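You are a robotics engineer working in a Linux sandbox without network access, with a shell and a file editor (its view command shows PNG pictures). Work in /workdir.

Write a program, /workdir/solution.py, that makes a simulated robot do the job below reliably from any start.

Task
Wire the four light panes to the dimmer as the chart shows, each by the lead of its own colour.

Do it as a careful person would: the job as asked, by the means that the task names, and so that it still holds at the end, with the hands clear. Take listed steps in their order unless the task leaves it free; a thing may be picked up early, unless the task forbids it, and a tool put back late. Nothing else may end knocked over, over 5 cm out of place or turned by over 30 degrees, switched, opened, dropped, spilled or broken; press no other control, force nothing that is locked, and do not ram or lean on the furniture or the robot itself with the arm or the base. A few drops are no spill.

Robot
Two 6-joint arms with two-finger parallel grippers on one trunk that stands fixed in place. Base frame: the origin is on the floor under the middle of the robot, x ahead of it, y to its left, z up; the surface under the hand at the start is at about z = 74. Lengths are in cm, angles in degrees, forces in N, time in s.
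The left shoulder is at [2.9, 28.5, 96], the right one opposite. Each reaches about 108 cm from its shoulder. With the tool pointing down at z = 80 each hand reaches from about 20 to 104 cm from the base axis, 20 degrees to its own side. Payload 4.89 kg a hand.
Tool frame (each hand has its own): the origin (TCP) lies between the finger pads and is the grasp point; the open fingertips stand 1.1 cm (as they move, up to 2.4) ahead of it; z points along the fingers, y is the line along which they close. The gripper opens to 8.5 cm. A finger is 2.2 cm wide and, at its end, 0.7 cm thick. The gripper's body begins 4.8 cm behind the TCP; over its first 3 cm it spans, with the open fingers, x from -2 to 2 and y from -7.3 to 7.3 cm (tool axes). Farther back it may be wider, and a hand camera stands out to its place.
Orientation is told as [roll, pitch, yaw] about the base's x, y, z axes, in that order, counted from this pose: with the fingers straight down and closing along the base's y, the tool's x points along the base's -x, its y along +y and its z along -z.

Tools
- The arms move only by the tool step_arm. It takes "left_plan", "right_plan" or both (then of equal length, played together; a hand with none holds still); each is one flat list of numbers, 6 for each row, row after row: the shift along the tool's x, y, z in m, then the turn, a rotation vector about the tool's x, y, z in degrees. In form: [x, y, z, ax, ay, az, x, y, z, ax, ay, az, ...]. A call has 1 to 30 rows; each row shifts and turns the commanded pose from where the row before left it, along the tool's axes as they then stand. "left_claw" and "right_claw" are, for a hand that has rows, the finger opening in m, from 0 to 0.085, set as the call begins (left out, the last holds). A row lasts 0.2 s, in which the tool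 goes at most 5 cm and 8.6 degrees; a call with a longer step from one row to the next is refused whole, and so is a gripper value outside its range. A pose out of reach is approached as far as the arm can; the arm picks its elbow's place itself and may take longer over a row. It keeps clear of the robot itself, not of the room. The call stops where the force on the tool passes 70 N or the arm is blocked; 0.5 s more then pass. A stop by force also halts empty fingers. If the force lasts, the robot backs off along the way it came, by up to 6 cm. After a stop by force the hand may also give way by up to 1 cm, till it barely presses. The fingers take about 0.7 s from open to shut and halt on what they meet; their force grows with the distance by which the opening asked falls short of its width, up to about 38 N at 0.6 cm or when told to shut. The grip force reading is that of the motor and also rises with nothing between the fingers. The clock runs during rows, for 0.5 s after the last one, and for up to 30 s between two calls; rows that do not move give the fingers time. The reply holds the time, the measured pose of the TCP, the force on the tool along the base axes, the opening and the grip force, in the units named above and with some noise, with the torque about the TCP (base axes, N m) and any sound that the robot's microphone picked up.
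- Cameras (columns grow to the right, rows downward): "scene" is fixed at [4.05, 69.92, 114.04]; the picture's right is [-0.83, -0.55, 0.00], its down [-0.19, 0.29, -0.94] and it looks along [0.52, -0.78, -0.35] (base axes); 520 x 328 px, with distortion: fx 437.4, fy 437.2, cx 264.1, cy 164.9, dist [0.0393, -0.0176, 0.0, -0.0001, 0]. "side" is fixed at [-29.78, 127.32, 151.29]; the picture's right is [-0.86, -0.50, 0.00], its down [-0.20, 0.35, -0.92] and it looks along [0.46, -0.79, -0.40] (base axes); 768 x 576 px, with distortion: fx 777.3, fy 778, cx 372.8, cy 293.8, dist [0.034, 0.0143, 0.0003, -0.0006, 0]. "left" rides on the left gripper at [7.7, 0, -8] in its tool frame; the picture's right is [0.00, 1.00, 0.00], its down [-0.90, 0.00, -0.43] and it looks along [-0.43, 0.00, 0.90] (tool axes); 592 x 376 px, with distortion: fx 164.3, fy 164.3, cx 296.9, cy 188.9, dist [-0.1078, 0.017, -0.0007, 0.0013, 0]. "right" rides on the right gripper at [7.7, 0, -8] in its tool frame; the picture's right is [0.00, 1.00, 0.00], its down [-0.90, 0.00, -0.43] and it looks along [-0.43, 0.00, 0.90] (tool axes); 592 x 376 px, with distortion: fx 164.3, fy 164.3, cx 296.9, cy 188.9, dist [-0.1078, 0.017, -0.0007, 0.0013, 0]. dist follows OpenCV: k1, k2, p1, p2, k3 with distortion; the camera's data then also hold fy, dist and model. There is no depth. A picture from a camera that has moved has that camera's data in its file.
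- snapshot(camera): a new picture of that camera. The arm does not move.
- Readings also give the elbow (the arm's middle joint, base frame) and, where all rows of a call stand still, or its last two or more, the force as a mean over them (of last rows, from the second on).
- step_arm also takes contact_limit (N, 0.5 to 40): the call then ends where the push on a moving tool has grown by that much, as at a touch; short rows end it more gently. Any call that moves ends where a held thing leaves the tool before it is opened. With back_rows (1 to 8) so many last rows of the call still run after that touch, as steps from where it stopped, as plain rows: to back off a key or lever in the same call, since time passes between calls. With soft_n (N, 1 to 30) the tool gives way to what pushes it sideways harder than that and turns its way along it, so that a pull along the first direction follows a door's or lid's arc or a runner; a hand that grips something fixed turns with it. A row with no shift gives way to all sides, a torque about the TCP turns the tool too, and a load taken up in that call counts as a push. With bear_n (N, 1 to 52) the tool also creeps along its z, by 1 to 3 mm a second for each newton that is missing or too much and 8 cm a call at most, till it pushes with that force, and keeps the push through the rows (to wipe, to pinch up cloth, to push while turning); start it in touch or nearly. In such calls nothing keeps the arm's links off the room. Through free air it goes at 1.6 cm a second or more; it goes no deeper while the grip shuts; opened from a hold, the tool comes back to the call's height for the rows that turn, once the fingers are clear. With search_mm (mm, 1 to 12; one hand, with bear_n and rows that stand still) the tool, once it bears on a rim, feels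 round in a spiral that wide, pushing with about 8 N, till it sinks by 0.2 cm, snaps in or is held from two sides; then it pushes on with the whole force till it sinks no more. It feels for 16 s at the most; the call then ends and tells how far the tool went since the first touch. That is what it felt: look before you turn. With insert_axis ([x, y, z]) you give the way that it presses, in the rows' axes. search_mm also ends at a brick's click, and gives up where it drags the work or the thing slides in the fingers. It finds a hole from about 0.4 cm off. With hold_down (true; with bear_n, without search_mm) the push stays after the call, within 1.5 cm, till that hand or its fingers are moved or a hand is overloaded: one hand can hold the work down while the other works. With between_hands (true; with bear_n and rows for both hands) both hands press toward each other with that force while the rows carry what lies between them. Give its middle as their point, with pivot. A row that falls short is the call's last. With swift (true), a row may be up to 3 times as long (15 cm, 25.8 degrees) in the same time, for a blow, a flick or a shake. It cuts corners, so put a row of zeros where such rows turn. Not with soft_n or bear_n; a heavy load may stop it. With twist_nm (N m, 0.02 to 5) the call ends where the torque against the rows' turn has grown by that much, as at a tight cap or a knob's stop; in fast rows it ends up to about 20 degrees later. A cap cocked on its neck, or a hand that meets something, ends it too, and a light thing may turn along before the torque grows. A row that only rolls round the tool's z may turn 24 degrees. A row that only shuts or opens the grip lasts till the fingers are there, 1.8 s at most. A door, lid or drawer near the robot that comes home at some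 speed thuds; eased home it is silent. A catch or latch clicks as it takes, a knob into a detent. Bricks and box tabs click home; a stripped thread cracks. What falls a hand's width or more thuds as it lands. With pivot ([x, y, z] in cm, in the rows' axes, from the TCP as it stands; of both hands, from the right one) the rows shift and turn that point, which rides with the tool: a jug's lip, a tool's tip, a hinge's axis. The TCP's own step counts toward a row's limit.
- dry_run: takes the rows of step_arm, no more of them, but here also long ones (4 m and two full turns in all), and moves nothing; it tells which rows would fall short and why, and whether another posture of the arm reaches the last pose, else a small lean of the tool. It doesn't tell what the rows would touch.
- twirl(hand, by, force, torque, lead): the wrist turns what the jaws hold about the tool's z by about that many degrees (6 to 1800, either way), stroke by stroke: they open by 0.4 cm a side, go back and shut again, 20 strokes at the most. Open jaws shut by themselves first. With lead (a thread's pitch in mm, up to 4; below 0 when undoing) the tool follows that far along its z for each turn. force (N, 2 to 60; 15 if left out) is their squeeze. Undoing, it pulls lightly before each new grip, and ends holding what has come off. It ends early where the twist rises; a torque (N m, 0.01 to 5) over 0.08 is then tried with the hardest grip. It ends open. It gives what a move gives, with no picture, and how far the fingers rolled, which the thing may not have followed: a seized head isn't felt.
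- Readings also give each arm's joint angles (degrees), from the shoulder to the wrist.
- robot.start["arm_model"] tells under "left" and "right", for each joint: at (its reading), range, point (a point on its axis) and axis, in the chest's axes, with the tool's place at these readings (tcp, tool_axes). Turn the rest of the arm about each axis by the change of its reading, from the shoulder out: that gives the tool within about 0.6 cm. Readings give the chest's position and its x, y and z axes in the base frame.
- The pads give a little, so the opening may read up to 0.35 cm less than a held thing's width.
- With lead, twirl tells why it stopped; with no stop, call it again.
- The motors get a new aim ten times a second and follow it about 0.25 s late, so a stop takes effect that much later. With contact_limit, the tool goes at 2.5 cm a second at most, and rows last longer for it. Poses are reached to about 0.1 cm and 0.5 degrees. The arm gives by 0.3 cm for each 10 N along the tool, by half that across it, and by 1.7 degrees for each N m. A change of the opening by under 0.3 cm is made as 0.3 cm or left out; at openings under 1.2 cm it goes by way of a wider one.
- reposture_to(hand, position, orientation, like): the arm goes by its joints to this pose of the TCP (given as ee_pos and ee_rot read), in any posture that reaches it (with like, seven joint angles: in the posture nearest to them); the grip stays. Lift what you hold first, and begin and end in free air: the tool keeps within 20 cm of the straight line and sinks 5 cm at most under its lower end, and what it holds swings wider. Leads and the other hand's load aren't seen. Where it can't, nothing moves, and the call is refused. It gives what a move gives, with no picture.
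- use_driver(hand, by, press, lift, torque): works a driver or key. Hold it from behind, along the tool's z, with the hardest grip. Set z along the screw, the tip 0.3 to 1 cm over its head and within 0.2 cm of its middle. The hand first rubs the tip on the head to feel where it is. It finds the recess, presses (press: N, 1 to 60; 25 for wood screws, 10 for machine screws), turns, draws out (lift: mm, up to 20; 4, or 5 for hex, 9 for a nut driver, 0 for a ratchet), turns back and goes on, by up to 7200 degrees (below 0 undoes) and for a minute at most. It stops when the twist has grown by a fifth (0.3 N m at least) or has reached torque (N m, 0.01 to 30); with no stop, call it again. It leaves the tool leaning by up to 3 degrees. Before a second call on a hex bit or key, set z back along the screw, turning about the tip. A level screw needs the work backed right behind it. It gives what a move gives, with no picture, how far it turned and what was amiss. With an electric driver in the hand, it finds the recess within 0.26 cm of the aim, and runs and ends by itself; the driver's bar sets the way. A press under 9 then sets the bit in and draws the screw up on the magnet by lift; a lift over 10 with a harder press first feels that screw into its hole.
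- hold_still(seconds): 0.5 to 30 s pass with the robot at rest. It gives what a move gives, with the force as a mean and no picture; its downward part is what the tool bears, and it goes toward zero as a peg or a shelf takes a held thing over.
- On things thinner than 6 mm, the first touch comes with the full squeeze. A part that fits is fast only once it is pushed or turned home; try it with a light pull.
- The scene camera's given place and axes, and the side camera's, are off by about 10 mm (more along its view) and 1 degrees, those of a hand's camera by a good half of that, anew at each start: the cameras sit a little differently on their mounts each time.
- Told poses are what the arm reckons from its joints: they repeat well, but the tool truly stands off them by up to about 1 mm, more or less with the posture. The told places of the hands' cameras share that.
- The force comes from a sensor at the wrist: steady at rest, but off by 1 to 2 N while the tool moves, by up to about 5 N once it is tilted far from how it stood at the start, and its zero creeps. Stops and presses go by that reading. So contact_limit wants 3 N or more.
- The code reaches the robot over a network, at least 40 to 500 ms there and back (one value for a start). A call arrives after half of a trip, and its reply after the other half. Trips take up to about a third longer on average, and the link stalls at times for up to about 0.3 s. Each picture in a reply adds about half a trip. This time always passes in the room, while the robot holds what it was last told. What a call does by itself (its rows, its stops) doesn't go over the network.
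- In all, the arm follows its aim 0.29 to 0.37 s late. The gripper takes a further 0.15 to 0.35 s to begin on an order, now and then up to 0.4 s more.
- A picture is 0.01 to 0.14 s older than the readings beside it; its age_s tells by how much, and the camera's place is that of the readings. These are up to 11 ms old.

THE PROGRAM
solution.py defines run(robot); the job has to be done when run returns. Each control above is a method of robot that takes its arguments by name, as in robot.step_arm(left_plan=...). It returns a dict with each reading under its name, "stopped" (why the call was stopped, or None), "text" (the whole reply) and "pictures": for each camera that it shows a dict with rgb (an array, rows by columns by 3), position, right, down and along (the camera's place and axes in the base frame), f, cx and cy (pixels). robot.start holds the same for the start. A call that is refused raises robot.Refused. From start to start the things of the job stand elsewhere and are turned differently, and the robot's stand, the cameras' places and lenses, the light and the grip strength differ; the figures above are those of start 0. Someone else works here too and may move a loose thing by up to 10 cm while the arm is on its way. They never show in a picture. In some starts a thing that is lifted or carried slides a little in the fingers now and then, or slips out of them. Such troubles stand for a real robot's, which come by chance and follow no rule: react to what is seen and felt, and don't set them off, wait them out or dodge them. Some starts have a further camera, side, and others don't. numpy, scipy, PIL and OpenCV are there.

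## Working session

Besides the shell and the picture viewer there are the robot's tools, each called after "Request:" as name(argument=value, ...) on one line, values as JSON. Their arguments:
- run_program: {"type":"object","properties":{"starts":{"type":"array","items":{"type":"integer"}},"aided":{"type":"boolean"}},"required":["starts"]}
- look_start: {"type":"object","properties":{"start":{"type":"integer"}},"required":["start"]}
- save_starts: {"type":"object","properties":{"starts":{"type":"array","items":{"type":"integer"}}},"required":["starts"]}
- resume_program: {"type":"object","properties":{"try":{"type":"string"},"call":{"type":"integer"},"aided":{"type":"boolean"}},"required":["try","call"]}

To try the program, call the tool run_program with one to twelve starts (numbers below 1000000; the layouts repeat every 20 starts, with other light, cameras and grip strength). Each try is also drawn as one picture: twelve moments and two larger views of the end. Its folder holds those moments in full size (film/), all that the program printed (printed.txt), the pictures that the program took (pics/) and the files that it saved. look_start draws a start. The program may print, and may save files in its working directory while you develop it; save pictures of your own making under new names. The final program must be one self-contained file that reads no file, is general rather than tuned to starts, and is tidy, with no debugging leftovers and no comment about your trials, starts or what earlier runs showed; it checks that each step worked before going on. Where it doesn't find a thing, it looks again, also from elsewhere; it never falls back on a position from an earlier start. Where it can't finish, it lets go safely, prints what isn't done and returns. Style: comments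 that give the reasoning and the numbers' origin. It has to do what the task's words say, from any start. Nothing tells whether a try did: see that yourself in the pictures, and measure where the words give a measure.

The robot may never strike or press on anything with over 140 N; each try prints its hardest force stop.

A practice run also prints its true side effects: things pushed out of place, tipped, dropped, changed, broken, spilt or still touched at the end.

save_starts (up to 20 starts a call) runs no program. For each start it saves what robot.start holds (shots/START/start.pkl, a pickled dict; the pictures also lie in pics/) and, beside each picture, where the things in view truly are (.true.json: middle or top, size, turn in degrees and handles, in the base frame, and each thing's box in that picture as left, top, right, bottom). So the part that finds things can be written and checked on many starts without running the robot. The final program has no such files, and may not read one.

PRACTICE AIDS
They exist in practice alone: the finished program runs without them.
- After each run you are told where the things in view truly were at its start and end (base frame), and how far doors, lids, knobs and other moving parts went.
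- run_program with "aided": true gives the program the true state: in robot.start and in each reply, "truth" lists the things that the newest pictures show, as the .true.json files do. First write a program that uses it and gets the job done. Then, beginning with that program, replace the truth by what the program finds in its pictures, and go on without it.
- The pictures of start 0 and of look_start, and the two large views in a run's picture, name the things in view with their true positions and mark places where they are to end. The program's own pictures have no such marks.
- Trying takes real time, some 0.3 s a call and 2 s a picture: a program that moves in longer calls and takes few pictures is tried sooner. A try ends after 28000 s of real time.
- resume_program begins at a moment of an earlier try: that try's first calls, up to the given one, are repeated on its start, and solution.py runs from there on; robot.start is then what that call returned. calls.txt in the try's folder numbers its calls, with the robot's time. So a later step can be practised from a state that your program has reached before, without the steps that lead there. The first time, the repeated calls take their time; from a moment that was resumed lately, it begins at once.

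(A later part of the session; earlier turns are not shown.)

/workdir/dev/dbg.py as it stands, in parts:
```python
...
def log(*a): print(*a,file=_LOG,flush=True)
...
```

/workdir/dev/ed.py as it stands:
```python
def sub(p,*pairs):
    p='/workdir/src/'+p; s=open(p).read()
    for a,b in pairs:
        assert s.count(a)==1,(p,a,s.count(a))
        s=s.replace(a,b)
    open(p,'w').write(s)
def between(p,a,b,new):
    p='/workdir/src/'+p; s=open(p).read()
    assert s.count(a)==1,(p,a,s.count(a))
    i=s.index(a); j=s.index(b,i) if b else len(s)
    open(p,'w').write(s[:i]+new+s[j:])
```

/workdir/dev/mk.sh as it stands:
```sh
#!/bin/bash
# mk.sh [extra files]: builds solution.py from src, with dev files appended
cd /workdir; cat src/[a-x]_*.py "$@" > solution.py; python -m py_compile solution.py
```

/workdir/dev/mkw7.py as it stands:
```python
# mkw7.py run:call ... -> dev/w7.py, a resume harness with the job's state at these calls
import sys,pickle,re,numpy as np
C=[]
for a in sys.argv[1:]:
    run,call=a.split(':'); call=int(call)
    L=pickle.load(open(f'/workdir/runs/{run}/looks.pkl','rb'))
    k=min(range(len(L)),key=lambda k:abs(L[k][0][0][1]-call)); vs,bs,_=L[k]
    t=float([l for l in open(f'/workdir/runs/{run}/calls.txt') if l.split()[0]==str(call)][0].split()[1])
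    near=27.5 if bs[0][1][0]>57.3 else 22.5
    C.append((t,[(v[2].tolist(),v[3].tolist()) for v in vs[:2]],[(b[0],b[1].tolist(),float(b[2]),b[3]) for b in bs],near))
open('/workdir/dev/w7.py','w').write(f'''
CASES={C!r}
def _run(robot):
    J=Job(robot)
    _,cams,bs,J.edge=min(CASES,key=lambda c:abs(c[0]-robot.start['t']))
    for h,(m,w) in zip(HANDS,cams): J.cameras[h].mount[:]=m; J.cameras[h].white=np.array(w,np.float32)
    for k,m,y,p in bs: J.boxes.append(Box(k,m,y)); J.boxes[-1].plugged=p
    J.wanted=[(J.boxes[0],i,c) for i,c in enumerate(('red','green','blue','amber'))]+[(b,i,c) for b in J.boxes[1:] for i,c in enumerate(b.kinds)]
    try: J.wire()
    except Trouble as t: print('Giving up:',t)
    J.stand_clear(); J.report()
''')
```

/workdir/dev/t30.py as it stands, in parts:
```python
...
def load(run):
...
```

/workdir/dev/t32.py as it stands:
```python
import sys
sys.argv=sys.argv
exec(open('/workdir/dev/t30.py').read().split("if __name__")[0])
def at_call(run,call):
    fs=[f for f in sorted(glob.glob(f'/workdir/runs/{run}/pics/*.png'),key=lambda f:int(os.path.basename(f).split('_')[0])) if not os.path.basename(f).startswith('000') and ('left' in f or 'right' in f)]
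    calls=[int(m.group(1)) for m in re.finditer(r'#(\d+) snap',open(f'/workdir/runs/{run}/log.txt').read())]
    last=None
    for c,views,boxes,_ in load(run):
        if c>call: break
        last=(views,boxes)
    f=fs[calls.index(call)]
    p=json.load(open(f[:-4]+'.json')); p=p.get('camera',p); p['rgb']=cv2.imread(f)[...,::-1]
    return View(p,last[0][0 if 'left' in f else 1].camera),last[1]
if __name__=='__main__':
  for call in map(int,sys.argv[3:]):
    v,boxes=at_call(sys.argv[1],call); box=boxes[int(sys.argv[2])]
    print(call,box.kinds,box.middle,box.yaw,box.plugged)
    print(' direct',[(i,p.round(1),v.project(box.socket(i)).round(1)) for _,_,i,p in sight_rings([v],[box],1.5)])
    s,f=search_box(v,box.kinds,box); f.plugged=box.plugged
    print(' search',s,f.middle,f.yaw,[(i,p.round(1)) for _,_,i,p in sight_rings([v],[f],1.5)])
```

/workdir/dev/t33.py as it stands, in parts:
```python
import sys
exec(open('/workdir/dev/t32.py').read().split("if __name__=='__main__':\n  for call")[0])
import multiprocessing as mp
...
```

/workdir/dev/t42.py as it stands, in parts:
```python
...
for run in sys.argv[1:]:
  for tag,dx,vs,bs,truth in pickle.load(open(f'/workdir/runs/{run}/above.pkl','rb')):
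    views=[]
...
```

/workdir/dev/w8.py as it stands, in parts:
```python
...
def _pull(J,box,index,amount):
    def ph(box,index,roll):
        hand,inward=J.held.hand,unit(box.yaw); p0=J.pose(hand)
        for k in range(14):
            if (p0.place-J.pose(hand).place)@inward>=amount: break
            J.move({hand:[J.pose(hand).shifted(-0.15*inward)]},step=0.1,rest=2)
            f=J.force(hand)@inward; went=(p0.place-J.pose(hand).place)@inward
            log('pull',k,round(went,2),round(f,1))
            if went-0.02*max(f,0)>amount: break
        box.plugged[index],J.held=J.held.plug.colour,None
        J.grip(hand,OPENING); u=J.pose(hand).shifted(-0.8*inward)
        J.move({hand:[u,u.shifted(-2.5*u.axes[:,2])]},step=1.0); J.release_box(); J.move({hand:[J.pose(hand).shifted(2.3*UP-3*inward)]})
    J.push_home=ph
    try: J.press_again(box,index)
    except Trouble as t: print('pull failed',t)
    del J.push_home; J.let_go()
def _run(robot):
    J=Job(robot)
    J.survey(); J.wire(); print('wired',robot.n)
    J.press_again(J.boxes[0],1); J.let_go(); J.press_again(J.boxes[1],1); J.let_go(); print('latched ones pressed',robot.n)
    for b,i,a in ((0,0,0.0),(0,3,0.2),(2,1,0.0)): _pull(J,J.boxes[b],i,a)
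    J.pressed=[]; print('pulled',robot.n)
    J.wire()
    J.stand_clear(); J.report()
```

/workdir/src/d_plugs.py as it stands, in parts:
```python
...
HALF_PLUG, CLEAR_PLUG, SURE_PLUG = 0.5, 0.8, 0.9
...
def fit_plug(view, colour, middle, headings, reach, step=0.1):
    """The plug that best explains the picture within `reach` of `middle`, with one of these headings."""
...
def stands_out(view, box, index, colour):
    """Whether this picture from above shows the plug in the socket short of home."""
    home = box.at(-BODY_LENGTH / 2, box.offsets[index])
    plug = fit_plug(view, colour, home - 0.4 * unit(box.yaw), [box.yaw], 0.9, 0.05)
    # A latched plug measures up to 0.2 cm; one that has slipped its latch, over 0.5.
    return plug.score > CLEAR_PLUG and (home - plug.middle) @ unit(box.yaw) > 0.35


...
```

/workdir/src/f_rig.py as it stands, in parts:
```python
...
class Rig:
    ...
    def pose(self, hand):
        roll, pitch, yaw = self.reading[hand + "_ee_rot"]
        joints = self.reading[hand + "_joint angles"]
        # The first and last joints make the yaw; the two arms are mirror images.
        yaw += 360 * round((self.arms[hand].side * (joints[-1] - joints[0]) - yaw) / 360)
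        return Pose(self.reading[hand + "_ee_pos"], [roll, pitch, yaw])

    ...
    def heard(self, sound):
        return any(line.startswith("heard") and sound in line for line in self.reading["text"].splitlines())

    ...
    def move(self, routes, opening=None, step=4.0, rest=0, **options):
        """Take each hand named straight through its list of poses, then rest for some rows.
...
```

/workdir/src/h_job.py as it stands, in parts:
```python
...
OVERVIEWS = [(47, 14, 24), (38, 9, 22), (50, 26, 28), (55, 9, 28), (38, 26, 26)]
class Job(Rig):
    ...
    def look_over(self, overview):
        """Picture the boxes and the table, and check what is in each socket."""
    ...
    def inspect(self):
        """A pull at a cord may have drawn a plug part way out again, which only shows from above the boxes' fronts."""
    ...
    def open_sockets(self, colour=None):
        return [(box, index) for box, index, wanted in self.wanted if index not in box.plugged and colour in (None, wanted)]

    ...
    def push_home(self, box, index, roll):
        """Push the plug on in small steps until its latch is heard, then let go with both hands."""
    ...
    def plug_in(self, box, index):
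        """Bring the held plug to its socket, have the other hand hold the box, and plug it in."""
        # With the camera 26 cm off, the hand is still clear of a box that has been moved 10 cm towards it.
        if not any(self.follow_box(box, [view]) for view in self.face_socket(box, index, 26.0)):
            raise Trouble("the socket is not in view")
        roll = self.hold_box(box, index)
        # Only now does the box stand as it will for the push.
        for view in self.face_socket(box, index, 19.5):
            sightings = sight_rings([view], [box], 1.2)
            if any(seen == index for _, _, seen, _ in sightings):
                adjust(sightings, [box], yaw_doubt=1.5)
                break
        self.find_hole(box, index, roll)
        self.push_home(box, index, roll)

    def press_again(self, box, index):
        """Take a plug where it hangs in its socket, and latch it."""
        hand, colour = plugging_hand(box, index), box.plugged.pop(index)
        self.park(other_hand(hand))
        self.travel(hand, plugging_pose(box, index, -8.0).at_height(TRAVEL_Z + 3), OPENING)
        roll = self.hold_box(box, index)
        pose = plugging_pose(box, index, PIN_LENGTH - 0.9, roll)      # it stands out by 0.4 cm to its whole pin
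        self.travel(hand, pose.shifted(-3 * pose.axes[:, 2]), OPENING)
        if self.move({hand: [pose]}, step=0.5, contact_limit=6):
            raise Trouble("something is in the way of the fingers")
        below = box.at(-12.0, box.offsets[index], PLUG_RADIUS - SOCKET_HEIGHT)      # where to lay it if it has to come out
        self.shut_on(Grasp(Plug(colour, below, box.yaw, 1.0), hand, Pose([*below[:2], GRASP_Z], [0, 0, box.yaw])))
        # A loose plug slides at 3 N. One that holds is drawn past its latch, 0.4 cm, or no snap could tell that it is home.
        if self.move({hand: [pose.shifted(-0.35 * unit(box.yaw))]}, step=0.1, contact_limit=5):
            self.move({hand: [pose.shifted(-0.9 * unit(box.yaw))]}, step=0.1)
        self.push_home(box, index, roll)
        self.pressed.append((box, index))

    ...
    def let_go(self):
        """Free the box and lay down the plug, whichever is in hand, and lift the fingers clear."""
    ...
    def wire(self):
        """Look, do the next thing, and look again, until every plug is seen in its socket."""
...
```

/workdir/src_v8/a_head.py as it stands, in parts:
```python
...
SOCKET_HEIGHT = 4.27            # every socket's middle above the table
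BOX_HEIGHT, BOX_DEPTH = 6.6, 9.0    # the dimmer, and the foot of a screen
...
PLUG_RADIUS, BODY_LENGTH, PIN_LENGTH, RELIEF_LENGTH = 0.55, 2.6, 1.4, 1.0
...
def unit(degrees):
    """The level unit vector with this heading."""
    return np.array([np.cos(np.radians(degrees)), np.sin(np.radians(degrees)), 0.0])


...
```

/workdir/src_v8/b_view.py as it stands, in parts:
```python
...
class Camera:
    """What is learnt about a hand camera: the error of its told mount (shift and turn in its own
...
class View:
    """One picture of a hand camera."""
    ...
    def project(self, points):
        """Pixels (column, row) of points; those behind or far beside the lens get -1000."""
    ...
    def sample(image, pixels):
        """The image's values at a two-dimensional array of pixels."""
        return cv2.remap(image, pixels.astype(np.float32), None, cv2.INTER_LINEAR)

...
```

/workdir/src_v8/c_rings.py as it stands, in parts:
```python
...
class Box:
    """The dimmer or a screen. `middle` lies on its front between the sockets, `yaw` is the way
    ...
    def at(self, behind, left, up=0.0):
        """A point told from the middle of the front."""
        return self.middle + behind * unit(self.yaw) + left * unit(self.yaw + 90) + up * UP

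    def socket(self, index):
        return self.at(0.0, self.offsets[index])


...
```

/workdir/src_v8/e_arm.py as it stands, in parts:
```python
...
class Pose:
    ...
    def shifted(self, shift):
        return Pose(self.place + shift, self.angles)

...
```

```bash
cd /workdir && grep standout runs/052_*/log.txt | awk '{print $5}' | tr '\n' ' '; echo; sed -n '/^> press_again/,$p' runs/052_start317/log.txt | cut -c1-170 | head -40; sed -n '/^> press_again/,$p' runs/052_start302/log.txt | cut -c1-170 | grep -v "bear_n\|hold_box" | head -60
```

```text
-0.25 -0.05 -0.20 -0.05 -0.30 -0.15 0.10 -0.05 -0.30 -0.25 0.05 0.30 -0.20 -0.10 -0.15 -0.40 
> press_again (Box(white [54.79,0.47,78.25] -10.9 [1, 0, 2, 3]) 1)
  #480 t968/865 R 12r [35.94,-37.95,117.87] [0.2,-0.4,0.3] F[-1.0,1.2,-0.3] g2.21 {'right_claw': 0.022} 
  #481 t970/866 L 8r [44.39,4.82,88.01] [0.0,-0.2,-10.8] F[0.4,0.4,0.3] g2.21 {'left_claw': 0.022} 
> hold_box (Box(white [54.79,0.47,78.25] -10.9 [0, 2, 3]) 1)
  #482 t976/870 R 19r [59.98,-7.37,85.84] [0.2,0.3,48.8] F[-1.7,1.0,-0.4] g0.0 {'right_claw': 0.0} 
  #483 t978/870 R 1r [59.95,-7.19,83.79] [-0.1,0.0,48.8] F[-1.3,1.0,0.3] g0.0 {'cl': 6} 
  #484 t980/872 R 8r [59.96,-7.10,83.00] [-0.1,0.0,49.3] F[-1.3,0.9,0.5] g0.0 {'cl': 4} STOP row 8 (right hand): limit
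  #485 t982/873 R 5r [59.95,-7.09,82.99] [-0.3,0.0,49.3] F[-12.4,-4.4,45.0] g0.0 {'bear_n': 45.0, 'hold_down': True, 'insert_axis': [-0.0, -0.0, 1.0]} 
  #486 t984/875 R 7r [59.89,-7.12,82.99] [-1.2,-0.8,49.3] F[10.0,0.7,44.2] g0.0 {'bear_n': 45.0, 'hold_down': True, 'insert_axis': [-0.0, -0.0, 1.0]} 
< hold_box -12.00 
  #487 t986/877 L 5r [53.08,4.24,83.10] [-12.0,0.0,-10.8] F[0.0,0.7,1.0] g2.21 {'left_claw': 0.022}  rF[10,1,44]
  #488 t988/879 L 7r [52.85,3.49,80.09] [-12.0,0.0,-10.8] F[1.0,0.7,0.8] g2.21 {'cl': 6}  rF[10,1,45]
  #489 t990/881 L 1r [52.79,3.58,80.13] [-11.9,0.0,-10.7] F[0.7,2.7,0.7] g1.09 {'left_claw': 0.0}  rF[10,0,45]
  #490 t991/884 L 3r [52.79,3.60,80.11] [-11.8,-0.3,-11.0] F[2.9,0.7,-0.1] g1.09 {'cl': 5} STOP row 3 (left hand): limit rF[10,0,44]
  #491 t994/888 L 8r [52.09,3.73,80.08] [-12.1,0.0,-10.8] F[4.4,2.5,-0.2] g1.09   rF[9,0,44]
> push_home (Box(white [54.79,0.47,78.25] -10.9 [0, 2, 3]) 1 -12.00)
  #492 t995/890 L 3r [52.10,3.74,80.10] [-12.1,0.3,-10.9] F[-1.2,3.5,0.6] g1.09   rF[9,0,44]
  #493 t996/891 L 3r [52.16,3.72,80.11] [-12.1,0.2,-11.0] F[-3.4,3.2,2.3] g1.09   rF[10,0,44]
  #494 t998/893 L 3r [52.24,3.70,80.10] [-11.9,0.1,-11.0] F[-6.0,3.2,0.7] g1.09   rF[10,0,44]
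  #495 t999/895 L 3r [52.29,3.70,80.10] [-12.0,0.1,-11.0] F[-8.2,3.2,1.4] g1.09   rF[10,1,44]
  #496 t1001/897 L 3r [52.35,3.68,80.11] [-11.9,0.3,-10.9] F[-10.8,5.4,2.2] g1.09   rF[10,0,44]
  #497 t1002/899 L 3r [52.64,3.65,80.07] [-12.0,-0.3,-11.0] F[-8.0,3.7,1.1] g1.09   rF[10,1,44]
  #498 t1003/901 L 3r [52.79,3.63,80.10] [-12.0,0.1,-11.1] F[-8.3,2.7,1.1] g1.09   rF[10,1,44]
  #499 t1005/902 L 3r [52.82,3.61,80.10] [-12.2,0.2,-10.7] F[-12.5,5.7,2.3] g1.09   rF[10,0,44]
  #500 t1006/904 L 3r [52.83,3.62,80.10] [-11.9,0.2,-11.1] F[-18.1,6.0,3.4] g1.09   rF[10,1,44]
  #501 t1008/907 L 3r [52.79,3.62,80.01] [-11.9,-1.3,-10.7] F[-15.1,2.8,1.5] g1.09   rF[10,0,44]
  #502 t1009/910 L 4r [52.87,3.64,80.15] [-12.1,1.1,-11.1] F[-15.4,5.1,1.7] g1.09   rF[10,0,44]
  #503 t1010/912 L 2r [52.87,3.70,80.13] [-12.1,0.4,-12.1] F[-15.6,4.4,1.4] g1.09   rF[10,0,44]
  #504 t1012/914 L 3r [52.84,3.59,80.08] [-12.1,-0.2,-10.2] F[-15.0,3.2,0.1] g1.09   rF[10,1,44]
  #505 t1013/916 L 3r [52.75,3.60,79.96] [-12.1,-2.5,-10.0] F[-17.1,5.7,1.9] g1.09   rF[10,0,44]
  #506 t1015/919 L 4r [52.96,3.66,80.22] [-11.9,2.1,-11.5] F[-14.7,2.6,1.3] g1.09   rF[10,0,44]
  #507 t1016/922 L 5r [52.71,3.63,79.89] [-12.1,-4.5,-10.0] F[-17.3,6.0,1.7] g1.09   rF[10,0,44]
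  #508 t1018/925 L 4r [52.88,3.77,80.11] [-11.9,-0.8,-13.2] F[-14.3,3.2,0.4] g1.09   rF[10,0,44]
  #509 t1020/928 L 4r [52.86,3.55,80.16] [-12.0,0.2,-8.7] F[-18.0,4.5,1.2] g1.09   rF[10,0,43]
  #510 t1022/931 L 6r [52.60,3.62,79.82] [-12.2,-7.6,-9.2] F[-14.5,3.1,2.0] g1.09   rF[10,1,44]
  #511 t1024/936 L 9r [53.03,3.63,80.22] [-11.6,2.8,-11.3] F[-17.4,4.8,-0.3] g1.09   rF[10,0,44]
  #512 t1026/941 L 7r [52.71,3.64,79.82] [-12.3,-6.3,-9.6] F[-17.5,2.8,1.8] g1.09   rF[10,0,44]
  #513 t1028/944 L 6r [52.99,3.72,80.12] [-12.2,-0.5,-12.8] F[-19.8,2.7,0.0] g1.09   rF[10,1,44]
  #514 t1030/946 L 3r [52.95,3.55,80.14] [-11.8,0.0,-9.2] F[-18.3,4.4,0.4] g1.09   rF[10,0,44]
  #515 t1031/949 L 5r [52.73,3.63,79.85] [-12.1,-6.6,-9.3] F[-17.2,2.5,0.2] g1.09   rF[9,0,44]
> press_again (Box(white [51.73,2.29,78.26] -10.8 [1, 3, 0, 2]) 1)
  #637 t1256/1184 R 12r [36.00,-37.98,118.02] [0.1,0.1,-0.1] F[1.3,0.0,-0.1] g2.16 {'right_claw': 0.022} 
  #638 t1258/1185 L 8r [41.45,6.59,87.99] [0.0,-0.4,-10.8] F[-0.2,-0.8,-0.1] g2.23 {'left_claw': 0.022} 
  #639 t1262/1187 R 15r [57.49,-4.71,85.93] [12.3,11.4,-7.9] F[0.3,-0.2,-0.4] g0.0 {'right_claw': 0.0} 
  #640 t1264/1187 R 1r [57.51,-4.73,83.68] [12.0,11.8,-8.5] F[1.0,0.0,0.4] g0.0 {'cl': 6} 
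  #641 t1265/1188 R 7r [57.50,-4.73,83.17] [12.0,11.8,-8.5] F[0.0,0.0,1.0] g0.0 {'cl': 4} STOP row 5 (right hand): limit
  #644 t1271/1192 L 5r [49.70,5.04,83.18] [0.1,-0.2,-10.9] F[-0.3,0.0,0.5] g2.23 {'left_claw': 0.022}  rF[6,0,45]
  #645 t1273/1193 L 7r [49.84,5.02,80.16] [-0.2,0.2,-10.8] F[0.1,0.0,0.5] g2.23 {'cl': 6}  rF[7,-0,45]
  #646 t1274/1195 L 1r [49.76,5.06,80.18] [-0.2,0.2,-10.8] F[-0.7,0.8,0.3] g1.08 {'left_claw': 0.0}  rF[7,-0,45]
  #647 t1276/1196 L 4r [49.74,5.06,80.16] [-0.2,-0.1,-10.7] F[2.1,-0.5,0.4] g1.08 {'cl': 5} STOP row 4 (left hand): limit rF[6,-0,45]
  #648 t1278/1199 L 9r [48.87,5.26,80.15] [0.4,0.2,-11.0] F[-1.3,2.0,-0.3] g1.08   heard: pop rF[6,-0,45]
> push_home (Box(white [51.73,2.29,78.26] -10.8 [3, 0, 2]) 1 0.00)
  #649 t1280/1201 L 3r [48.88,5.26,80.13] [0.0,-0.1,-10.9] F[-3.0,2.0,1.1] g1.08   rF[7,-0,45]
  #650 t1281/1202 L 3r [48.99,5.23,80.16] [0.0,0.1,-10.9] F[-5.6,2.7,0.1] g1.08   rF[7,-0,45]
  #651 t1282/1203 L 3r [49.27,5.17,80.17] [0.0,0.0,-10.9] F[-3.4,2.4,-0.1] g1.08   rF[6,-0,45]
  #652 t1283/1204 L 3r [49.32,5.16,80.17] [0.0,0.1,-10.9] F[-5.4,2.3,0.8] g1.08   rF[6,-0,45]
  #653 t1284/1206 L 3r [49.38,5.17,80.16] [-0.4,0.2,-10.5] F[-8.8,1.2,1.2] g1.08   rF[6,-0,45]
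  #654 t1286/1207 L 3r [49.44,5.17,80.18] [0.2,0.3,-11.1] F[-11.8,3.0,1.9] g1.08   rF[6,-0,45]
  #655 t1287/1208 L 3r [49.50,5.09,80.12] [0.2,0.3,-10.5] F[-14.2,4.0,1.8] g1.08   rF[7,-0,44]
  #656 t1288/1209 L 2r [49.50,5.18,80.04] [-0.1,-1.4,-11.1] F[-17.0,4.0,3.1] g1.08   rF[7,-0,44]
  #657 t1289/1211 L 3r [49.84,5.07,80.18] [-0.1,1.1,-10.8] F[-8.1,1.1,-0.2] g1.08   heard: snap rF[6,-0,45]
  #658 t1291/1212 L 1r [50.10,5.06,80.27] [-0.1,0.4,-10.8] F[-0.9,-0.5,0.0] g2.23 {'left_claw': 0.022}  rF[6,-0,45]
  #659 t1293/1214 L 4r [49.36,5.27,82.70] [-0.1,0.4,-10.8] F[-0.3,-0.2,-0.9] g2.23   rF[6,-0,45]
  #660 t1294/1215 R 3r [56.86,-4.72,85.47] [12.3,11.9,-8.5] F[-0.3,-0.6,0.1] g0.0  
  #661 t1295/1215 L 1r [46.47,5.82,84.92] [-0.1,0.3,-10.8] F[-0.1,-0.4,-0.5] g2.23  
> press_again (Box(red [56.39,-24.06,78.27] 0.1 [0, 1]) 1)
  #662 t1299/1216 L 15r [36.05,37.93,118.04] [-0.1,0.1,0.0] F[-0.1,-0.5,-0.6] g2.23 {'left_claw': 0.022} 
  #663 t1302/1217 R 13r [45.44,-29.20,87.94] [0.0,0.0,0.0] F[-0.4,-0.4,0.1] g2.21 {'right_claw': 0.022} 
  #664 t1309/1221 L 20r [57.89,-18.16,85.52] [8.0,-32.3,-57.0] F[1.9,-1.8,1.5] g0.0 {'left_claw': 0.0} 
  #665 t1310/1221 L 1r [57.86,-18.30,83.47] [8.0,-32.3,-57.0] F[1.9,-1.7,1.7] g0.0 {'cl': 6} 
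  #666 t1311/1222 L 8r [57.97,-18.24,83.25] [8.0,-32.9,-57.0] F[2.2,-1.8,2.2] g0.0 {'cl': 4} STOP row 4 (left hand): limit
  #669 t1317/1225 R 5r [53.95,-29.14,83.15] [0.0,0.0,0.0] F[-0.1,0.6,0.5] g2.21 {'right_claw': 0.022}  lF[10,-5,44]
  #670 t1318/1226 R 6r [53.94,-29.18,80.24] [0.0,0.0,0.0] F[0.7,-0.4,0.6] g2.21 {'cl': 6}  lF[10,-4,45]
  #671 t1320/1228 R 1r [53.89,-29.17,80.28] [0.0,0.0,0.0] F[0.0,-0.7,0.9] g1.08 {'right_claw': 0.0}  lF[10,-4,45]
  #672 t1321/1229 R 4r [53.86,-29.16,80.27] [0.0,-0.1,-0.1] F[3.1,-0.9,0.8] g1.08 {'cl': 5} STOP row 4 (right hand): limit lF[10,-4,45]
  #673 t1324/1232 R 9r [53.15,-29.14,80.24] [0.1,-0.3,0.0] F[4.8,0.7,1.5] g1.08   lF[10,-4,45]
> push_home (Box(red [56.39,-24.06,78.27] 0.1 [0]) 1 -0.00)
  #674 t1325/1233 R 3r [53.16,-29.15,80.26] [-0.2,0.1,0.5] F[-1.0,-0.1,3.4] g1.08   lF[10,-4,45]
  #675 t1326/1235 R 3r [53.27,-29.15,80.26] [0.2,0.3,0.0] F[-2.5,-1.0,3.3] g1.08   lF[10,-4,45]
  #676 t1328/1236 R 3r [53.36,-29.14,80.27] [-0.2,0.2,0.1] F[-4.8,0.9,3.4] g1.08   lF[10,-4,44]
  #677 t1329/1237 R 3r [53.43,-29.14,80.21] [0.1,0.0,0.1] F[-8.2,-1.3,3.9] g1.08   lF[10,-4,45]
  #678 t1330/1238 R 3r [53.50,-29.16,80.24] [0.1,0.2,0.1] F[-11.1,-0.3,3.3] g1.08   lF[10,-4,45]
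  #679 t1331/1239 R 3r [53.56,-29.13,80.24] [0.1,0.3,0.1] F[-13.5,-1.6,3.5] g1.08   lF[10,-4,44]
  #680 t1333/1241 R 3r [53.86,-29.15,80.20] [-0.1,-0.1,0.1] F[-9.3,0.0,1.6] g1.08   lF[10,-4,44]
  #681 t1334/1243 R 3r [53.99,-29.14,80.20] [-0.1,0.0,0.1] F[-9.9,-0.7,0.4] g1.08   lF[10,-4,45]
  #682 t1335/1244 R 3r [54.00,-29.14,80.21] [-0.2,0.1,0.1] F[-13.8,-1.3,0.8] g1.08   lF[10,-4,44]
  #683 t1336/1245 R 3r [54.02,-29.14,80.22] [0.3,0.4,-0.3] F[-17.7,-1.1,2.2] g1.08   lF[10,-4,44]
  #684 t1338/1247 R 3r [53.96,-29.16,80.15] [0.0,-1.5,0.3] F[-16.1,-0.2,2.6] g1.08   lF[10,-5,44]
  #685 t1339/1248 R 3r [54.09,-29.14,80.30] [0.0,1.4,0.0] F[-16.5,-0.3,1.3] g1.08   lF[10,-4,44]
  #686 t1340/1249 R 2r [54.03,-29.10,80.23] [0.1,0.3,-1.4] F[-17.1,-1.8,2.9] g1.08   lF[10,-4,44]
  #687 t1341/1251 R 3r [54.04,-29.20,80.23] [0.0,0.0,1.2] F[-15.1,1.2,1.3] g1.08   lF[10,-4,44]
  #688 t1342/1252 R 3r [53.95,-29.17,80.11] [0.0,-2.9,0.3] F[-16.8,0.0,1.9] g1.08   lF[10,-4,44]
  #689 t1344/1254 R 5r [54.19,-29.15,80.35] [-0.2,2.6,0.2] F[-15.7,-0.1,-1.4] g1.08   lF[10,-4,44]
  #690 t1346/1257 R 6r [53.95,-29.17,80.08] [0.1,-5.3,0.0] F[-13.1,0.2,1.9] g1.08   lF[10,-4,44]
  #691 t1347/1258 R 3r [53.97,-29.17,80.09] [0.0,-5.1,0.1] F[-19.5,0.1,3.7] g1.08   lF[11,-5,44]
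  #692 t1349/1260 R 4r [54.15,-29.03,80.24] [0.0,-0.6,-2.4] F[-16.4,0.6,0.0] g1.08   lF[10,-4,44]
  #693 t1350/1262 R 4r [54.18,-29.27,80.26] [-0.1,0.0,2.5] F[-16.3,0.8,0.6] g1.08   lF[10,-5,44]
  #694 t1352/1265 R 6r [53.96,-29.16,80.00] [0.1,-7.8,0.1] F[-13.5,0.9,1.5] g1.08   lF[11,-5,44]
  #695 t1353/1266 R 3r [53.97,-29.15,80.01] [0.0,-7.7,0.1] F[-19.7,-1.9,2.5] g1.08   lF[11,-4,44]
  #696 t1355/1269 R 7r [54.43,-29.14,80.31] [0.1,2.4,0.0] F[-16.1,-0.1,-2.1] g1.08   lF[10,-4,44]
```

```bash
cd /workdir && grep -c "heard: pop" runs/04[2-9]*/log.txt runs/05*/log.txt | grep -v ":0"; grep -h "heard" runs/04[2-9]*/log.txt runs/05*/log.txt | sed 's/.*heard/heard/; s/ [lr]F.*//' | sort | uniq -c; PYTHONPATH=dev python - <<'EOF'
from ed import *
sub('d_plugs.py',
('''    # A latched plug measures up to 0.2 cm; one that has slipped its latch, over 0.5.
    return plug.score > CLEAR_PLUG and (home - plug.middle) @ unit(box.yaw) > 0.35
''','''    # A latched plug measures up to 0.3 cm; one that has slipped its latch, over 0.55.
    return plug.score > CLEAR_PLUG and (home - plug.middle) @ unit(box.yaw) > 0.42
'''))
between('h_job.py','''        # A loose plug slides at 3 N.''','''        self.push_home(box, index, roll)
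        self.pressed''','''        # Its latch is only heard again after it has popped, some 0.85 cm from home.
        for back in (0.4, 0.7, 1.0, 1.3):
            if not self.heard("pop"):
                self.move({hand: [pose.shifted(-back * unit(box.yaw))]}, step=0.1)
''')
EOF
grep -n "snap left" runs/050_start274/log.txt | sed -n '/#41[0-9] /p'; sed -n 590,612p runs/050_start274/log.txt | cut -c1-150; grep -n "^> look_over" -A1 runs/052_start317/log.txt | tail -2 | cut -c1-60;  sed -n '/#470 /,/#480 /p' runs/052_start317/log.txt | cut -c1-100
```

```text
runs/052_start302/log.txt:2
runs/052_start317/log.txt:1
      3 heard: pop
    406 heard: snap
      1 heard: thud
      1 heard: thud, thud
594:  #416 snap left
  #413 t797/816 L 1r [54.78,2.63,84.75] [-12.3,-2.2,3.8] F[-0.6,-0.1,1.0] g2.16  
> look_over ((47 14 24))
  #414 t800/817 L 10r [44.17,13.65,91.13] [0.6,-39.8,-0.5] F[-0.2,1.4,0.2] g8.48 {'left_claw': 0.085} 
  #415 t804/819 R 14r [44.17,-14.47,91.01] [0.1,-40.0,0.1] F[-0.1,-1.5,-0.2] g8.52 {'right_claw': 0.085} 
  #416 snap left
  #417 snap right
< follow_box True Box(white [60.10,-0.30,78.26] 3.6 [0, 3, 2, 1])
< follow_box True Box(red [55.84,-23.42,78.26] 3.1 [0, 1])
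< follow_box True Box(green [60.65,23.56,78.27] 2.1 [1])
  #418 t808/824 L 8r [46.98,13.71,97.96] [-0.4,0.0,0.1] F[-0.2,-0.7,0.7] g8.48 {'left_claw': 0.085} 
  #419 t810/825 R 8r [47.07,-14.21,97.99] [-0.2,0.0,0.2] F[-0.4,-1.0,-0.5] g8.52 {'right_claw': 0.085} 
  #420 snap left
  #421 snap right
< choose None 
> haul_in (red)
< haul_in False 
> haul_in (amber)
< haul_in False 
> haul_in (green)
> take (Grasp(left green [27.89,6.55] h175 s0.00 to=None [31.88,6.20,76.47] [0,0,-5] o4.4 CORD))
  #422 t814/829 R 11r [35.93,-37.98,117.95] [0.0,0.2,-0.2] F[-0.2,-1.0,-0.1] g2.24 {'right_claw': 0.022} 
  #423 t816/830 L 8r [31.89,6.19,84.89] [0.2,0.0,-4.7] F[0.5,-0.6,0.8] g4.36 {'left_claw': 0.044} 
  #424 t820/832 L 3r [31.87,6.22,77.31] [0.2,0.1,-5.2] F[0.9,-0.9,1.1] g4.36 {'cl': 6} 
669:> look_over ((47 14 24))
670-  #468 t950/854 L 14r [38.76,14.41,91.01] [0.3,-40.1,0.1
  #470 snap left
  #471 snap right
< follow_box True Box(white [54.79,0.47,78.25] -10.9 [1, 0, 2, 3])
< follow_box True Box(red [54.89,-23.85,78.27] 0.7 [0, 1])
< follow_box True Box(green [54.48,24.58,78.27] 8.4 [0, 1])
  #472 t958/860 L 8r [47.06,14.43,98.06] [-0.1,-0.2,-0.3] F[-0.4,0.5,-0.4] g8.48 {'left_claw': 0.085
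  #473 t960/861 R 8r [47.01,-13.44,97.95] [-0.1,0.1,-0.3] F[-1.4,1.1,-1.3] g8.48 {'right_claw': 0.08
  #474 snap left
  #475 snap right
> inspect ()
  #476 t962/862 R 6r [60.32,-13.53,99.05] [-0.1,0.0,0.2] F[-1.4,0.7,-1.0] g8.48 {'right_claw': 0.085
  #477 t964/863 L 6r [60.30,14.53,98.90] [0.0,0.0,0.2] F[-0.5,0.3,-0.6] g8.48 {'left_claw': 0.085} 
  #478 snap left
  #479 snap right
  standout white 0 -0.30 0.97
  standout white 1 -0.25 0.97
  standout white 2 0.05 0.93
  standout white 3 0.30 0.98
  standout red 0 -0.20 0.94
  standout red 1 -0.10 0.99
  standout green 0 -0.15 0.95
  standout green 1 -0.40 0.92
> press_again (Box(white [54.79,0.47,78.25] -10.9 [1, 0, 2, 3]) 1)
  #480 t968/865 R 12r [35.94,-37.95,117.87] [0.2,-0.4,0.3] F[-1.0,1.2,-0.3] g2.21 {'right_claw': 0.0
```

```bash
cd /workdir && python dev/mkw7.py 050_start274:413 052_start317:479 && python - <<'EOF'
s=open('/workdir/dev/w8.py').read()
s=s[:s.index('def _run')]
s=s.replace("            if (p0.place-J.pose(hand).place)@inward>=amount: break\n","")
s=s.replace("    J.push_home=ph\n","    J.push_home=ph; J.heard=lambda s:True\n").replace("del J.push_home;","del J.push_home,J.heard;")
s+='''
def _test(J):
    if J.open_sockets(): return
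    J.look_over(OVERVIEWS[0])
    J.press_again(J.boxes[0],1); J.let_go(); J.press_again(J.boxes[1],1); J.let_go(); print('latched ones pressed',J.robot.n)
    for b,i,a in ((0,0,0.4),(0,3,0.95),(2,1,0.4),(1,0,1.1)): _pull(J,J.boxes[b],i,a)
    J.pressed=[]; print('pulled',J.robot.n)
'''
open('/workdir/dev/w8.py','w').write(s)
s=open('/workdir/dev/w7.py').read().replace("    try: J.wire()","    try: _test(J); J.wire()")
open('/workdir/dev/w7.py','w').write(s)
EOF
dev/mk.sh dev/dbg.py dev/w8.py dev/w7.py
```

```text
(no output)
```

Request:
resume_program(try="052_start317", call=479)

```text
start 317: the program ran to its end; ended at 1691 s after 396 calls; force stops 0; side effects: none; picture: runs/053_start317/film.png
truly, at the start (base frame, cm): green lead middle [48.8, -26.0, 74.2]; green plug middle [44.7, -12.0, 74.5], turned 152.0 degrees; green plug middle [49.4, -11.4, 74.5], turned 11.0 degrees; amber lead middle [33.9, 33.2, 74.2]; amber plug middle [33.5, 18.6, 74.5], turned 24.0 degrees; amber plug middle [37.9, 19.3, 74.5], turned 8.0 degrees; red lead middle [41.3, 27.0, 74.2]; red plug middle [39.2, 12.6, 74.5], turned 6.0 degrees; red plug middle [43.9, 12.7, 74.5], turned 13.0 degrees; blue lead middle [32.0, -14.6, 74.2]; blue plug middle [32.7, 0.0, 74.5], turned 139.0 degrees; blue plug middle [37.4, -1.1, 74.5], turned -9.0 degrees; red and blue screen middle [59.7, -23.8, 83.9], turned -89.0 degrees; green and amber screen middle [59.2, 25.2, 83.9], turned -82.0 degrees; wiring chart middle [77.0, -7.1, 91.3], turned -91.0 degrees; brass thumb nut middle [60.5, 40.0, 74.7], turned 90.0 degrees
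truly, at the end (base frame, cm): green lead middle [40.7, 16.0, 75.7]; green plug middle [52.7, 29.4, 78.2], turned -79.0 degrees; green plug middle [54.2, 3.0, 78.2], turned -95.0 degrees; amber lead middle [40.5, 7.5, 75.7]; amber plug middle [52.4, -6.1, 78.2], turned -102.0 degrees; amber plug middle [54.3, 19.4, 78.1], turned -157.0 degrees; red lead middle [42.7, -7.0, 75.7]; red plug middle [53.9, -18.7, 78.2], turned 91.0 degrees; red plug middle [55.0, 7.5, 78.2], turned 81.0 degrees; blue lead middle [42.5, -13.4, 75.5]; blue plug middle [53.1, -1.5, 78.2], turned -93.0 degrees; blue plug middle [53.9, -28.9, 78.2], turned -89.0 degrees
latched ones pressed 61
pulled 144
#162 carry: a cord holds the hand back
# 309 stands out ((Box(white [54.75,0.49,78.25] -10.9 [2, 1, 0, 3]) 0) (Box(green [54.61,24.53,78.26] 4.7 [0, 1]) 1))
# 347 stands out ((Box(green [54.54,24.54,78.26] 6.3 [0, 1]) 1))
All four panes are wired as the chart shows.
calls 396 real 576
```

Request:
resume_program(try="050_start274", call=413)

```text
start 274: the program ran to its end; ended at 1117 s after 162 calls; force stops 0; side effects: none; picture: runs/054_start274/film.png
truly, at the start (base frame, cm): green lead middle [50.9, -23.6, 74.2]; green plug middle [42.8, -11.5, 74.5], turned 71.0 degrees; green plug middle [47.2, -9.5, 74.5], turned 27.0 degrees; amber lead middle [38.3, 15.4, 74.2]; amber plug middle [35.7, 1.1, 74.5], turned 12.0 degrees; amber plug middle [40.5, 1.0, 74.5], turned 4.0 degrees; red lead middle [50.5, 15.6, 74.2]; red plug middle [50.1, 1.1, 74.5], turned 27.0 degrees; red plug middle [54.9, 1.7, 74.5], turned 14.0 degrees; blue lead middle [34.0, -28.9, 74.2]; blue plug middle [32.8, -14.4, 74.5], turned 147.0 degrees; blue plug middle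 [37.6, -14.8, 74.5], turned -1.0 degrees; red and blue screen middle [60.3, -23.2, 84.0], turned -86.0 degrees; green and amber screen middle [65.3, 23.9, 83.9], turned -88.0 degrees; dimmer middle [64.7, 0.0, 77.3], turned -87.0 degrees; wiring chart middle [82.0, -3.5, 91.3], turned -84.0 degrees
truly, at the end (base frame, cm): green lead middle [51.1, 18.1, 76.5]; green plug middle [58.8, 2.0, 78.2], turned 93.0 degrees; green plug middle [59.4, 28.7, 78.2], turned 92.0 degrees; amber lead middle [49.2, 7.1, 76.4]; amber plug middle [59.5, -7.2, 78.2], turned 94.0 degrees; amber plug middle [59.8, 18.5, 78.2], turned 99.0 degrees; red lead middle [43.9, -5.2, 75.6]; red plug middle [54.4, -18.4, 78.2], turned 98.0 degrees; red plug middle [58.5, 6.5, 78.2], turned 98.0 degrees; blue lead middle [44.5, -15.0, 75.9]; blue plug middle [59.1, -2.6, 78.2], turned 91.0 degrees; blue plug middle [55.0, -28.6, 78.2], turned 83.0 degrees
#98 find_hole: the pin did not find the socket
All four panes are wired as the chart shows.
calls 162 real 312
```

```bash
cd /workdir && grep -E "^> (press_again|inspect|take|plug_in)|standout|heard|TROUBLE|^pull [4-9]" runs/053_start317/log.txt | sed 's/ t[0-9/]* / /; s/F\[.*heard/ heard/' | cut -c1-120 | sed -n 1,200p | awk '/standout/{printf "%s ", $4"("$5")"; next} /^pull/{printf "%s; ", $3; next} {print}'; grep -E "^> (haul_in \(green|take|plug_in)|TROUBLE|standout|heard" runs/054_start274/log.txt | cut -c1-140
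```

```text
> press_again (Box(white [54.80,0.48,78.25] -10.9 [1, 0, 2, 3]) 1)
  #21 L 2r [51.79,3.82,80.20] [-12.0,0.2,-10.9]  heard: pop rF[6,3,46]
  #32 L 3r [52.95,3.63,80.18] [-12.1,1.5,-11.1]  heard: snap rF[7,3,44]
> press_again (Box(red [54.87,-23.85,78.27] 0.7 [0, 1]) 1)
  #48 R 6r [51.45,-28.99,80.17] [0.0,0.0,0.9]  heard: pop lF[6,-2,46]
  #57 R 3r [52.42,-28.99,80.04] [-0.1,-2.0,0.6]  heard: snap lF[7,-2,46]
> press_again (Box(white [54.80,0.48,78.25] -10.9 [0, 2, 3, 1]) 0)
0.58; > press_again (Box(white [54.80,0.48,78.25] -10.9 [2, 3, 1, 0]) 3)
0.6; 0.7;   #97 R 4r [50.05,-6.03,80.17] [12.0,-0.1,-10.8]  heard: pop lF[11,-4,46]
0.98; > press_again (Box(green [54.53,24.58,78.27] 8.5 [0, 1]) 1)
0.37; 0.75; > press_again (Box(red [54.87,-23.85,78.27] 0.7 [0, 1]) 0)
0.61; 0.74;   #138 L 4r [51.28,-18.78,80.19] [-0.1,0.0,1.0]  heard: pop rF[7,2,45]
1.04; 1.07; 1.21; > take (Grasp(left red [52.47,-19.52] h16 s0.93 to=('red', 0) [52.23,-19.59,76.47] [0,0,6] o2.2))
> plug_in (Box(red [55.02,-23.86,78.27] -0.2 [1]) 0)
! TROUBLE in carry : a cord holds the hand back
! TROUBLE in plug_in : a cord holds the hand back
> take (Grasp(right amber [50.76,-6.41] h-24 s0.96 to=('white', 3) [50.53,-6.31,76.47] [0,0,-24] o2.2))
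> plug_in (Box(white [54.79,0.49,78.25] -10.9 [2, 1, 0]) 3)
  #218 R 6r [51.92,-6.34,79.75] [12.1,-7.4,-11.9]  heard: snap lF[8,-3,46]
> take (Grasp(right red [52.48,-19.65] h8 s0.94 to=None [48.47,-20.22,76.47] [0,0,8] o2.2 CORD))
> take (Grasp(left red [44.01,-8.79] h38 s0.87 to=('red', 0) [43.82,-8.94,76.47] [0,0,38] o2.2))
> plug_in (Box(red [54.96,-23.83,78.27] -0.3 [1]) 0)
  #293 L 4r [53.22,-18.71,79.62] [-0.1,-17.4,0.5]  heard: snap rF[7,3,45]
> inspect ()
0.55(0.98) -0.25(0.97) 0.10(0.93) 0.15(0.97) -0.35(0.95) -0.15(0.99) 0.40(0.93) 0.45(0.88) > press_again (Box(white [54.75,0.49,78.25] -10.9 [2, 1, 0, 3]) 0)
  #321 L 5r [52.90,8.23,80.19] [-12.1,0.0,-11.2]  heard: pop rF[10,0,45]
  #331 L 3r [54.29,8.02,80.10] [-11.9,-0.5,-10.8]  heard: snap rF[10,0,44]
> inspect ()
-0.25(0.97) -0.25(0.97) 0.05(0.93) 0.15(0.97) -0.30(0.96) -0.05(0.99) 0.15(0.94) 0.50(0.88) > press_again (Box(green [54.54,24.54,78.26] 6.3 [0, 1]) 1)
  #358 R 4r [52.28,19.20,80.23] [0.2,0.0,6.3]  heard: pop lF[10,1,45]
  #378 R 6r [53.24,19.28,80.36] [0.2,-6.3,6.4]  heard: snap lF[11,-2,45]
> inspect ()
-0.25(0.97) -0.25(0.97) 0.10(0.93) 0.15(0.97) -0.30(0.95) -0.05(0.99) 0.05(0.95) -0.50(0.92) > haul_in (green)
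> take (Grasp(left green [27.50,6.20] h180 s0.00 to=None [31.50,6.20,76.47] [0,0,0] o4.4 CORD))
> take (Grasp(left green [29.32,18.24] h159 s0.95 to=('green', 0) [29.56,18.15,76.47] [0,0,-191] o2.2))
> plug_in (Box(green [60.77,23.59,78.27] 2.3 [1]) 0)
! TROUBLE in find_hole : the pin did not find the socket
! TROUBLE in plug_in : the pin did not find the socket
> take (Grasp(left green [48.19,28.40] h48 s0.89 to=('green', 0) [48.03,28.21,76.47] [0,0,48] o2.2))
> plug_in (Box(green [60.73,23.61,78.27] 2.4 [1]) 0)
  #144 t1086/298 L 3r [58.99,28.70,80.09] [-0.1,-0.4,2.0] F[-8.2,1.0,1.2] g1.08   heard: snap rF[6,0,46]
  standout white 0 0.10 0.96
  standout white 1 0.05 0.96
  standout white 2 -0.15 0.93
  standout white 3 -0.20 0.97
  standout red 0 0.15 0.96
  standout red 1 0.15 0.98
  standout green 0 -0.10 0.95
  standout green 1 -0.40 0.92
```

```bash
cd /workdir && cat > dev/t43.py <<'EOF'
import sys
exec(open('/workdir/dev/t32.py').read().split("if __name__=='__main__':\n  for")[0])
def measure(view,box,index,colour):
    home=box.at(-BODY_LENGTH/2,box.offsets[index])
    plug=fit_plug(view,colour,home-0.4*unit(box.yaw),[box.yaw],0.9,0.05)
    behind,aside=np.meshgrid(np.arange(-0.9,0.91,0.05),[-2.6,-2.2,-1.8,1.8,2.2,2.6],indexing='ij')
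    top=box.at(behind[...,None],box.offsets[index]+aside[...,None],BOX_HEIGHT-SOCKET_HEIGHT)
    strip=view.sample(view.rgb,view.project(top))
    edge=behind[np.median(np.abs(strip[6:]-strip[:-6]).sum(-1),axis=1).argmax()+3,0]
    o=(home-plug.middle)@unit(box.yaw)
    return f'{o:5.2f}{edge:+.2f}={o+edge:5.2f}@{(view.place-box.middle)@unit(box.yaw):4.1f}'
def show(tag,views,boxes):
    print(tag,*[measure(min(views,key=lambda v:np.linalg.norm(v.place-b.socket(i))),b,i,('red','green','blue','amber')[i] if b.is_dimmer else b.kinds[i]) for b in boxes for i in range(len(b.kinds))],sep=' |')
for run in ('051_start313','051_start318'):
  for tag,dx,vs,bs,truth in pickle.load(open(f'/workdir/runs/{run}/above.pkl','rb')):
    views=[]
    for p,m,w in vs:
        c=Camera(); c.mount=m; c.white=w; views.append(View(p,c))
    show(f'{tag[:4]} {dx}',views,[Box(k,m,y) for k,m,y,pl in bs])
for run in ('052_start317','052_start302','053_start317','054_start274'):
    for m in re.finditer(r'> inspect.*?#(\d+) snap',open(f'/workdir/runs/{run}/log.txt').read(),re.S):
        c=int(m.group(1))
        try: a,b=at_call(run,c),at_call(run,c+1)
        except Exception as e: print(run,c,'n/a',repr(e)); continue
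        show(f'{run[:3]} {c:4}',[a[0],b[0]],a[1])
EOF
python dev/t43.py
```

```text
home 7.7 |-0.05+0.40= 0.35@-0.5 | 0.10+0.10= 0.20@-0.5 |-0.10+0.05=-0.05@ 0.6 | 0.15+0.35= 0.50@ 0.6 | 0.00+0.05= 0.05@-0.2 | 0.00+0.15= 0.15@-0.2 |-0.05+0.15= 0.10@ 0.1 |-0.05+0.00=-0.05@ 0.1
home 5.5 |-0.20+0.30= 0.10@-2.7 | 0.00+0.00= 0.00@-2.7 |-0.25+0.35= 0.10@-1.6 | 0.05+0.35= 0.40@-1.6 |-0.15+0.25= 0.10@-2.4 |-0.10+0.20= 0.10@-2.4 |-0.10+0.20= 0.10@-2.1 |-0.25+0.20=-0.05@-2.1
pull 7.7 | 0.70+0.35= 1.05@-0.5 | 0.10+0.05= 0.15@-0.5 | 0.70+0.15= 0.85@ 0.6 | 0.10+0.40= 0.50@ 0.6 | 0.50+0.45= 0.95@-0.1 |-0.10+0.20= 0.10@-0.1 |-0.10+0.25= 0.15@ 0.1 | 0.70+0.35= 1.05@ 0.1
pull 5.5 | 0.65+0.30= 0.95@-2.7 | 0.05+0.00= 0.05@-2.7 | 0.75+0.35= 1.10@-1.7 | 0.05+0.35= 0.40@-1.7 | 0.55+0.30= 0.85@-2.5 |-0.10+0.25= 0.15@-2.5 |-0.10+0.25= 0.15@-2.1 | 0.80-0.30= 0.50@-2.1
home 7.7 |-0.10+0.25= 0.15@-3.2 | 0.10-0.05= 0.05@-3.2 | 0.10+0.00= 0.10@ 3.0 | 0.30+0.00= 0.30@ 3.0 | 0.05+0.05= 0.10@ 2.0 | 0.10+0.20= 0.30@ 2.0 | 0.15+0.10= 0.25@ 2.1 | 0.10+0.00= 0.10@ 2.1
home 5.5 |-0.30+0.20=-0.10@-5.4 | 0.05+0.45= 0.50@-5.4 | 0.05+0.30= 0.35@ 0.9 | 0.15+0.30= 0.45@ 0.9 |-0.05+0.30= 0.25@-0.1 |-0.05+0.15= 0.10@-0.1 |-0.00+0.10= 0.10@-0.1 |-0.00+0.25= 0.25@-0.1
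pull 7.7 | 0.75+0.20= 0.95@-3.3 | 0.05+0.00= 0.05@-3.3 | 0.85+0.05= 0.90@ 2.9 | 0.25+0.05= 0.30@ 2.9 | 0.60+0.10= 0.70@ 1.9 | 0.05+0.25= 0.30@ 1.9 | 0.15+0.05= 0.20@ 2.1 | 0.70+0.05= 0.75@ 2.1
pull 5.5 | 0.75+0.25= 1.00@-5.4 | 0.00+0.45= 0.45@-5.4 | 0.85+0.35= 1.20@ 0.8 | 0.10+0.35= 0.45@ 0.8 | 0.55+0.35= 0.90@-0.2 |-0.05+0.10= 0.05@-0.2 |-0.05+0.10= 0.05@-0.0 | 0.70+0.30= 1.00@-0.0
052  478 |-0.30+0.20=-0.10@-4.8 |-0.25+0.50= 0.25@-4.8 | 0.05+0.30= 0.35@ 0.4 | 0.30+0.30= 0.60@ 0.4 |-0.20+0.30= 0.10@-2.2 |-0.10-0.15=-0.25@-2.2 |-0.15-0.30=-0.45@-3.3 |-0.40+0.25=-0.15@-3.3
052  635 |-0.25+0.15=-0.10@-4.7 |-0.05+0.40= 0.35@-4.7 |-0.20+0.40= 0.20@ 0.2 |-0.05+0.35= 0.30@ 0.2 |-0.30+0.25=-0.05@-7.1 |-0.15+0.15=-0.00@-7.1 | 0.10+0.05= 0.15@-0.4 |-0.05+0.20= 0.15@-0.4
053  308 | 0.55+0.25= 0.80@-4.8 |-0.25+0.50= 0.25@-4.8 | 0.00+0.00= 0.00@-4.8 |-0.50+0.55= 0.05@-12.7 |-0.50+0.30=-0.20@-15.6 |-0.25+0.30= 0.05@-15.6 | 0.40-0.75=-0.35@-2.8 | 0.45+0.45= 0.90@-2.8
053  346 |-0.25+0.25= 0.00@-4.9 |-0.25+0.45= 0.20@-4.9 |-0.10+0.00=-0.10@-4.9 |-0.35+0.55= 0.20@-12.7 |-0.45+0.20=-0.25@-15.7 |-0.15+0.10=-0.05@-15.7 | 0.15-0.65=-0.50@-3.1 | 0.50+0.40= 0.90@-3.1
053  393 |-0.25+0.25= 0.00@-4.8 |-0.25+0.45= 0.20@-4.8 |-0.05+0.50= 0.45@-4.8 |-0.40+0.00=-0.40@-12.7 |-0.50+0.15=-0.35@-15.7 |-0.15+0.00=-0.15@-15.7 | 0.05-0.50=-0.45@-3.1 |-0.50+0.40=-0.10@-3.1
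054  159 | 0.10+0.30= 0.40@-2.3 | 0.05+0.10= 0.15@-2.3 |-0.15+0.25= 0.10@-3.2 |-0.20+0.25= 0.05@-3.2 | 0.15+0.00= 0.15@ 2.5 | 0.15+0.20= 0.35@ 2.5 |-0.10+0.30= 0.20@-4.1 |-0.40+0.25=-0.15@-4.1
```

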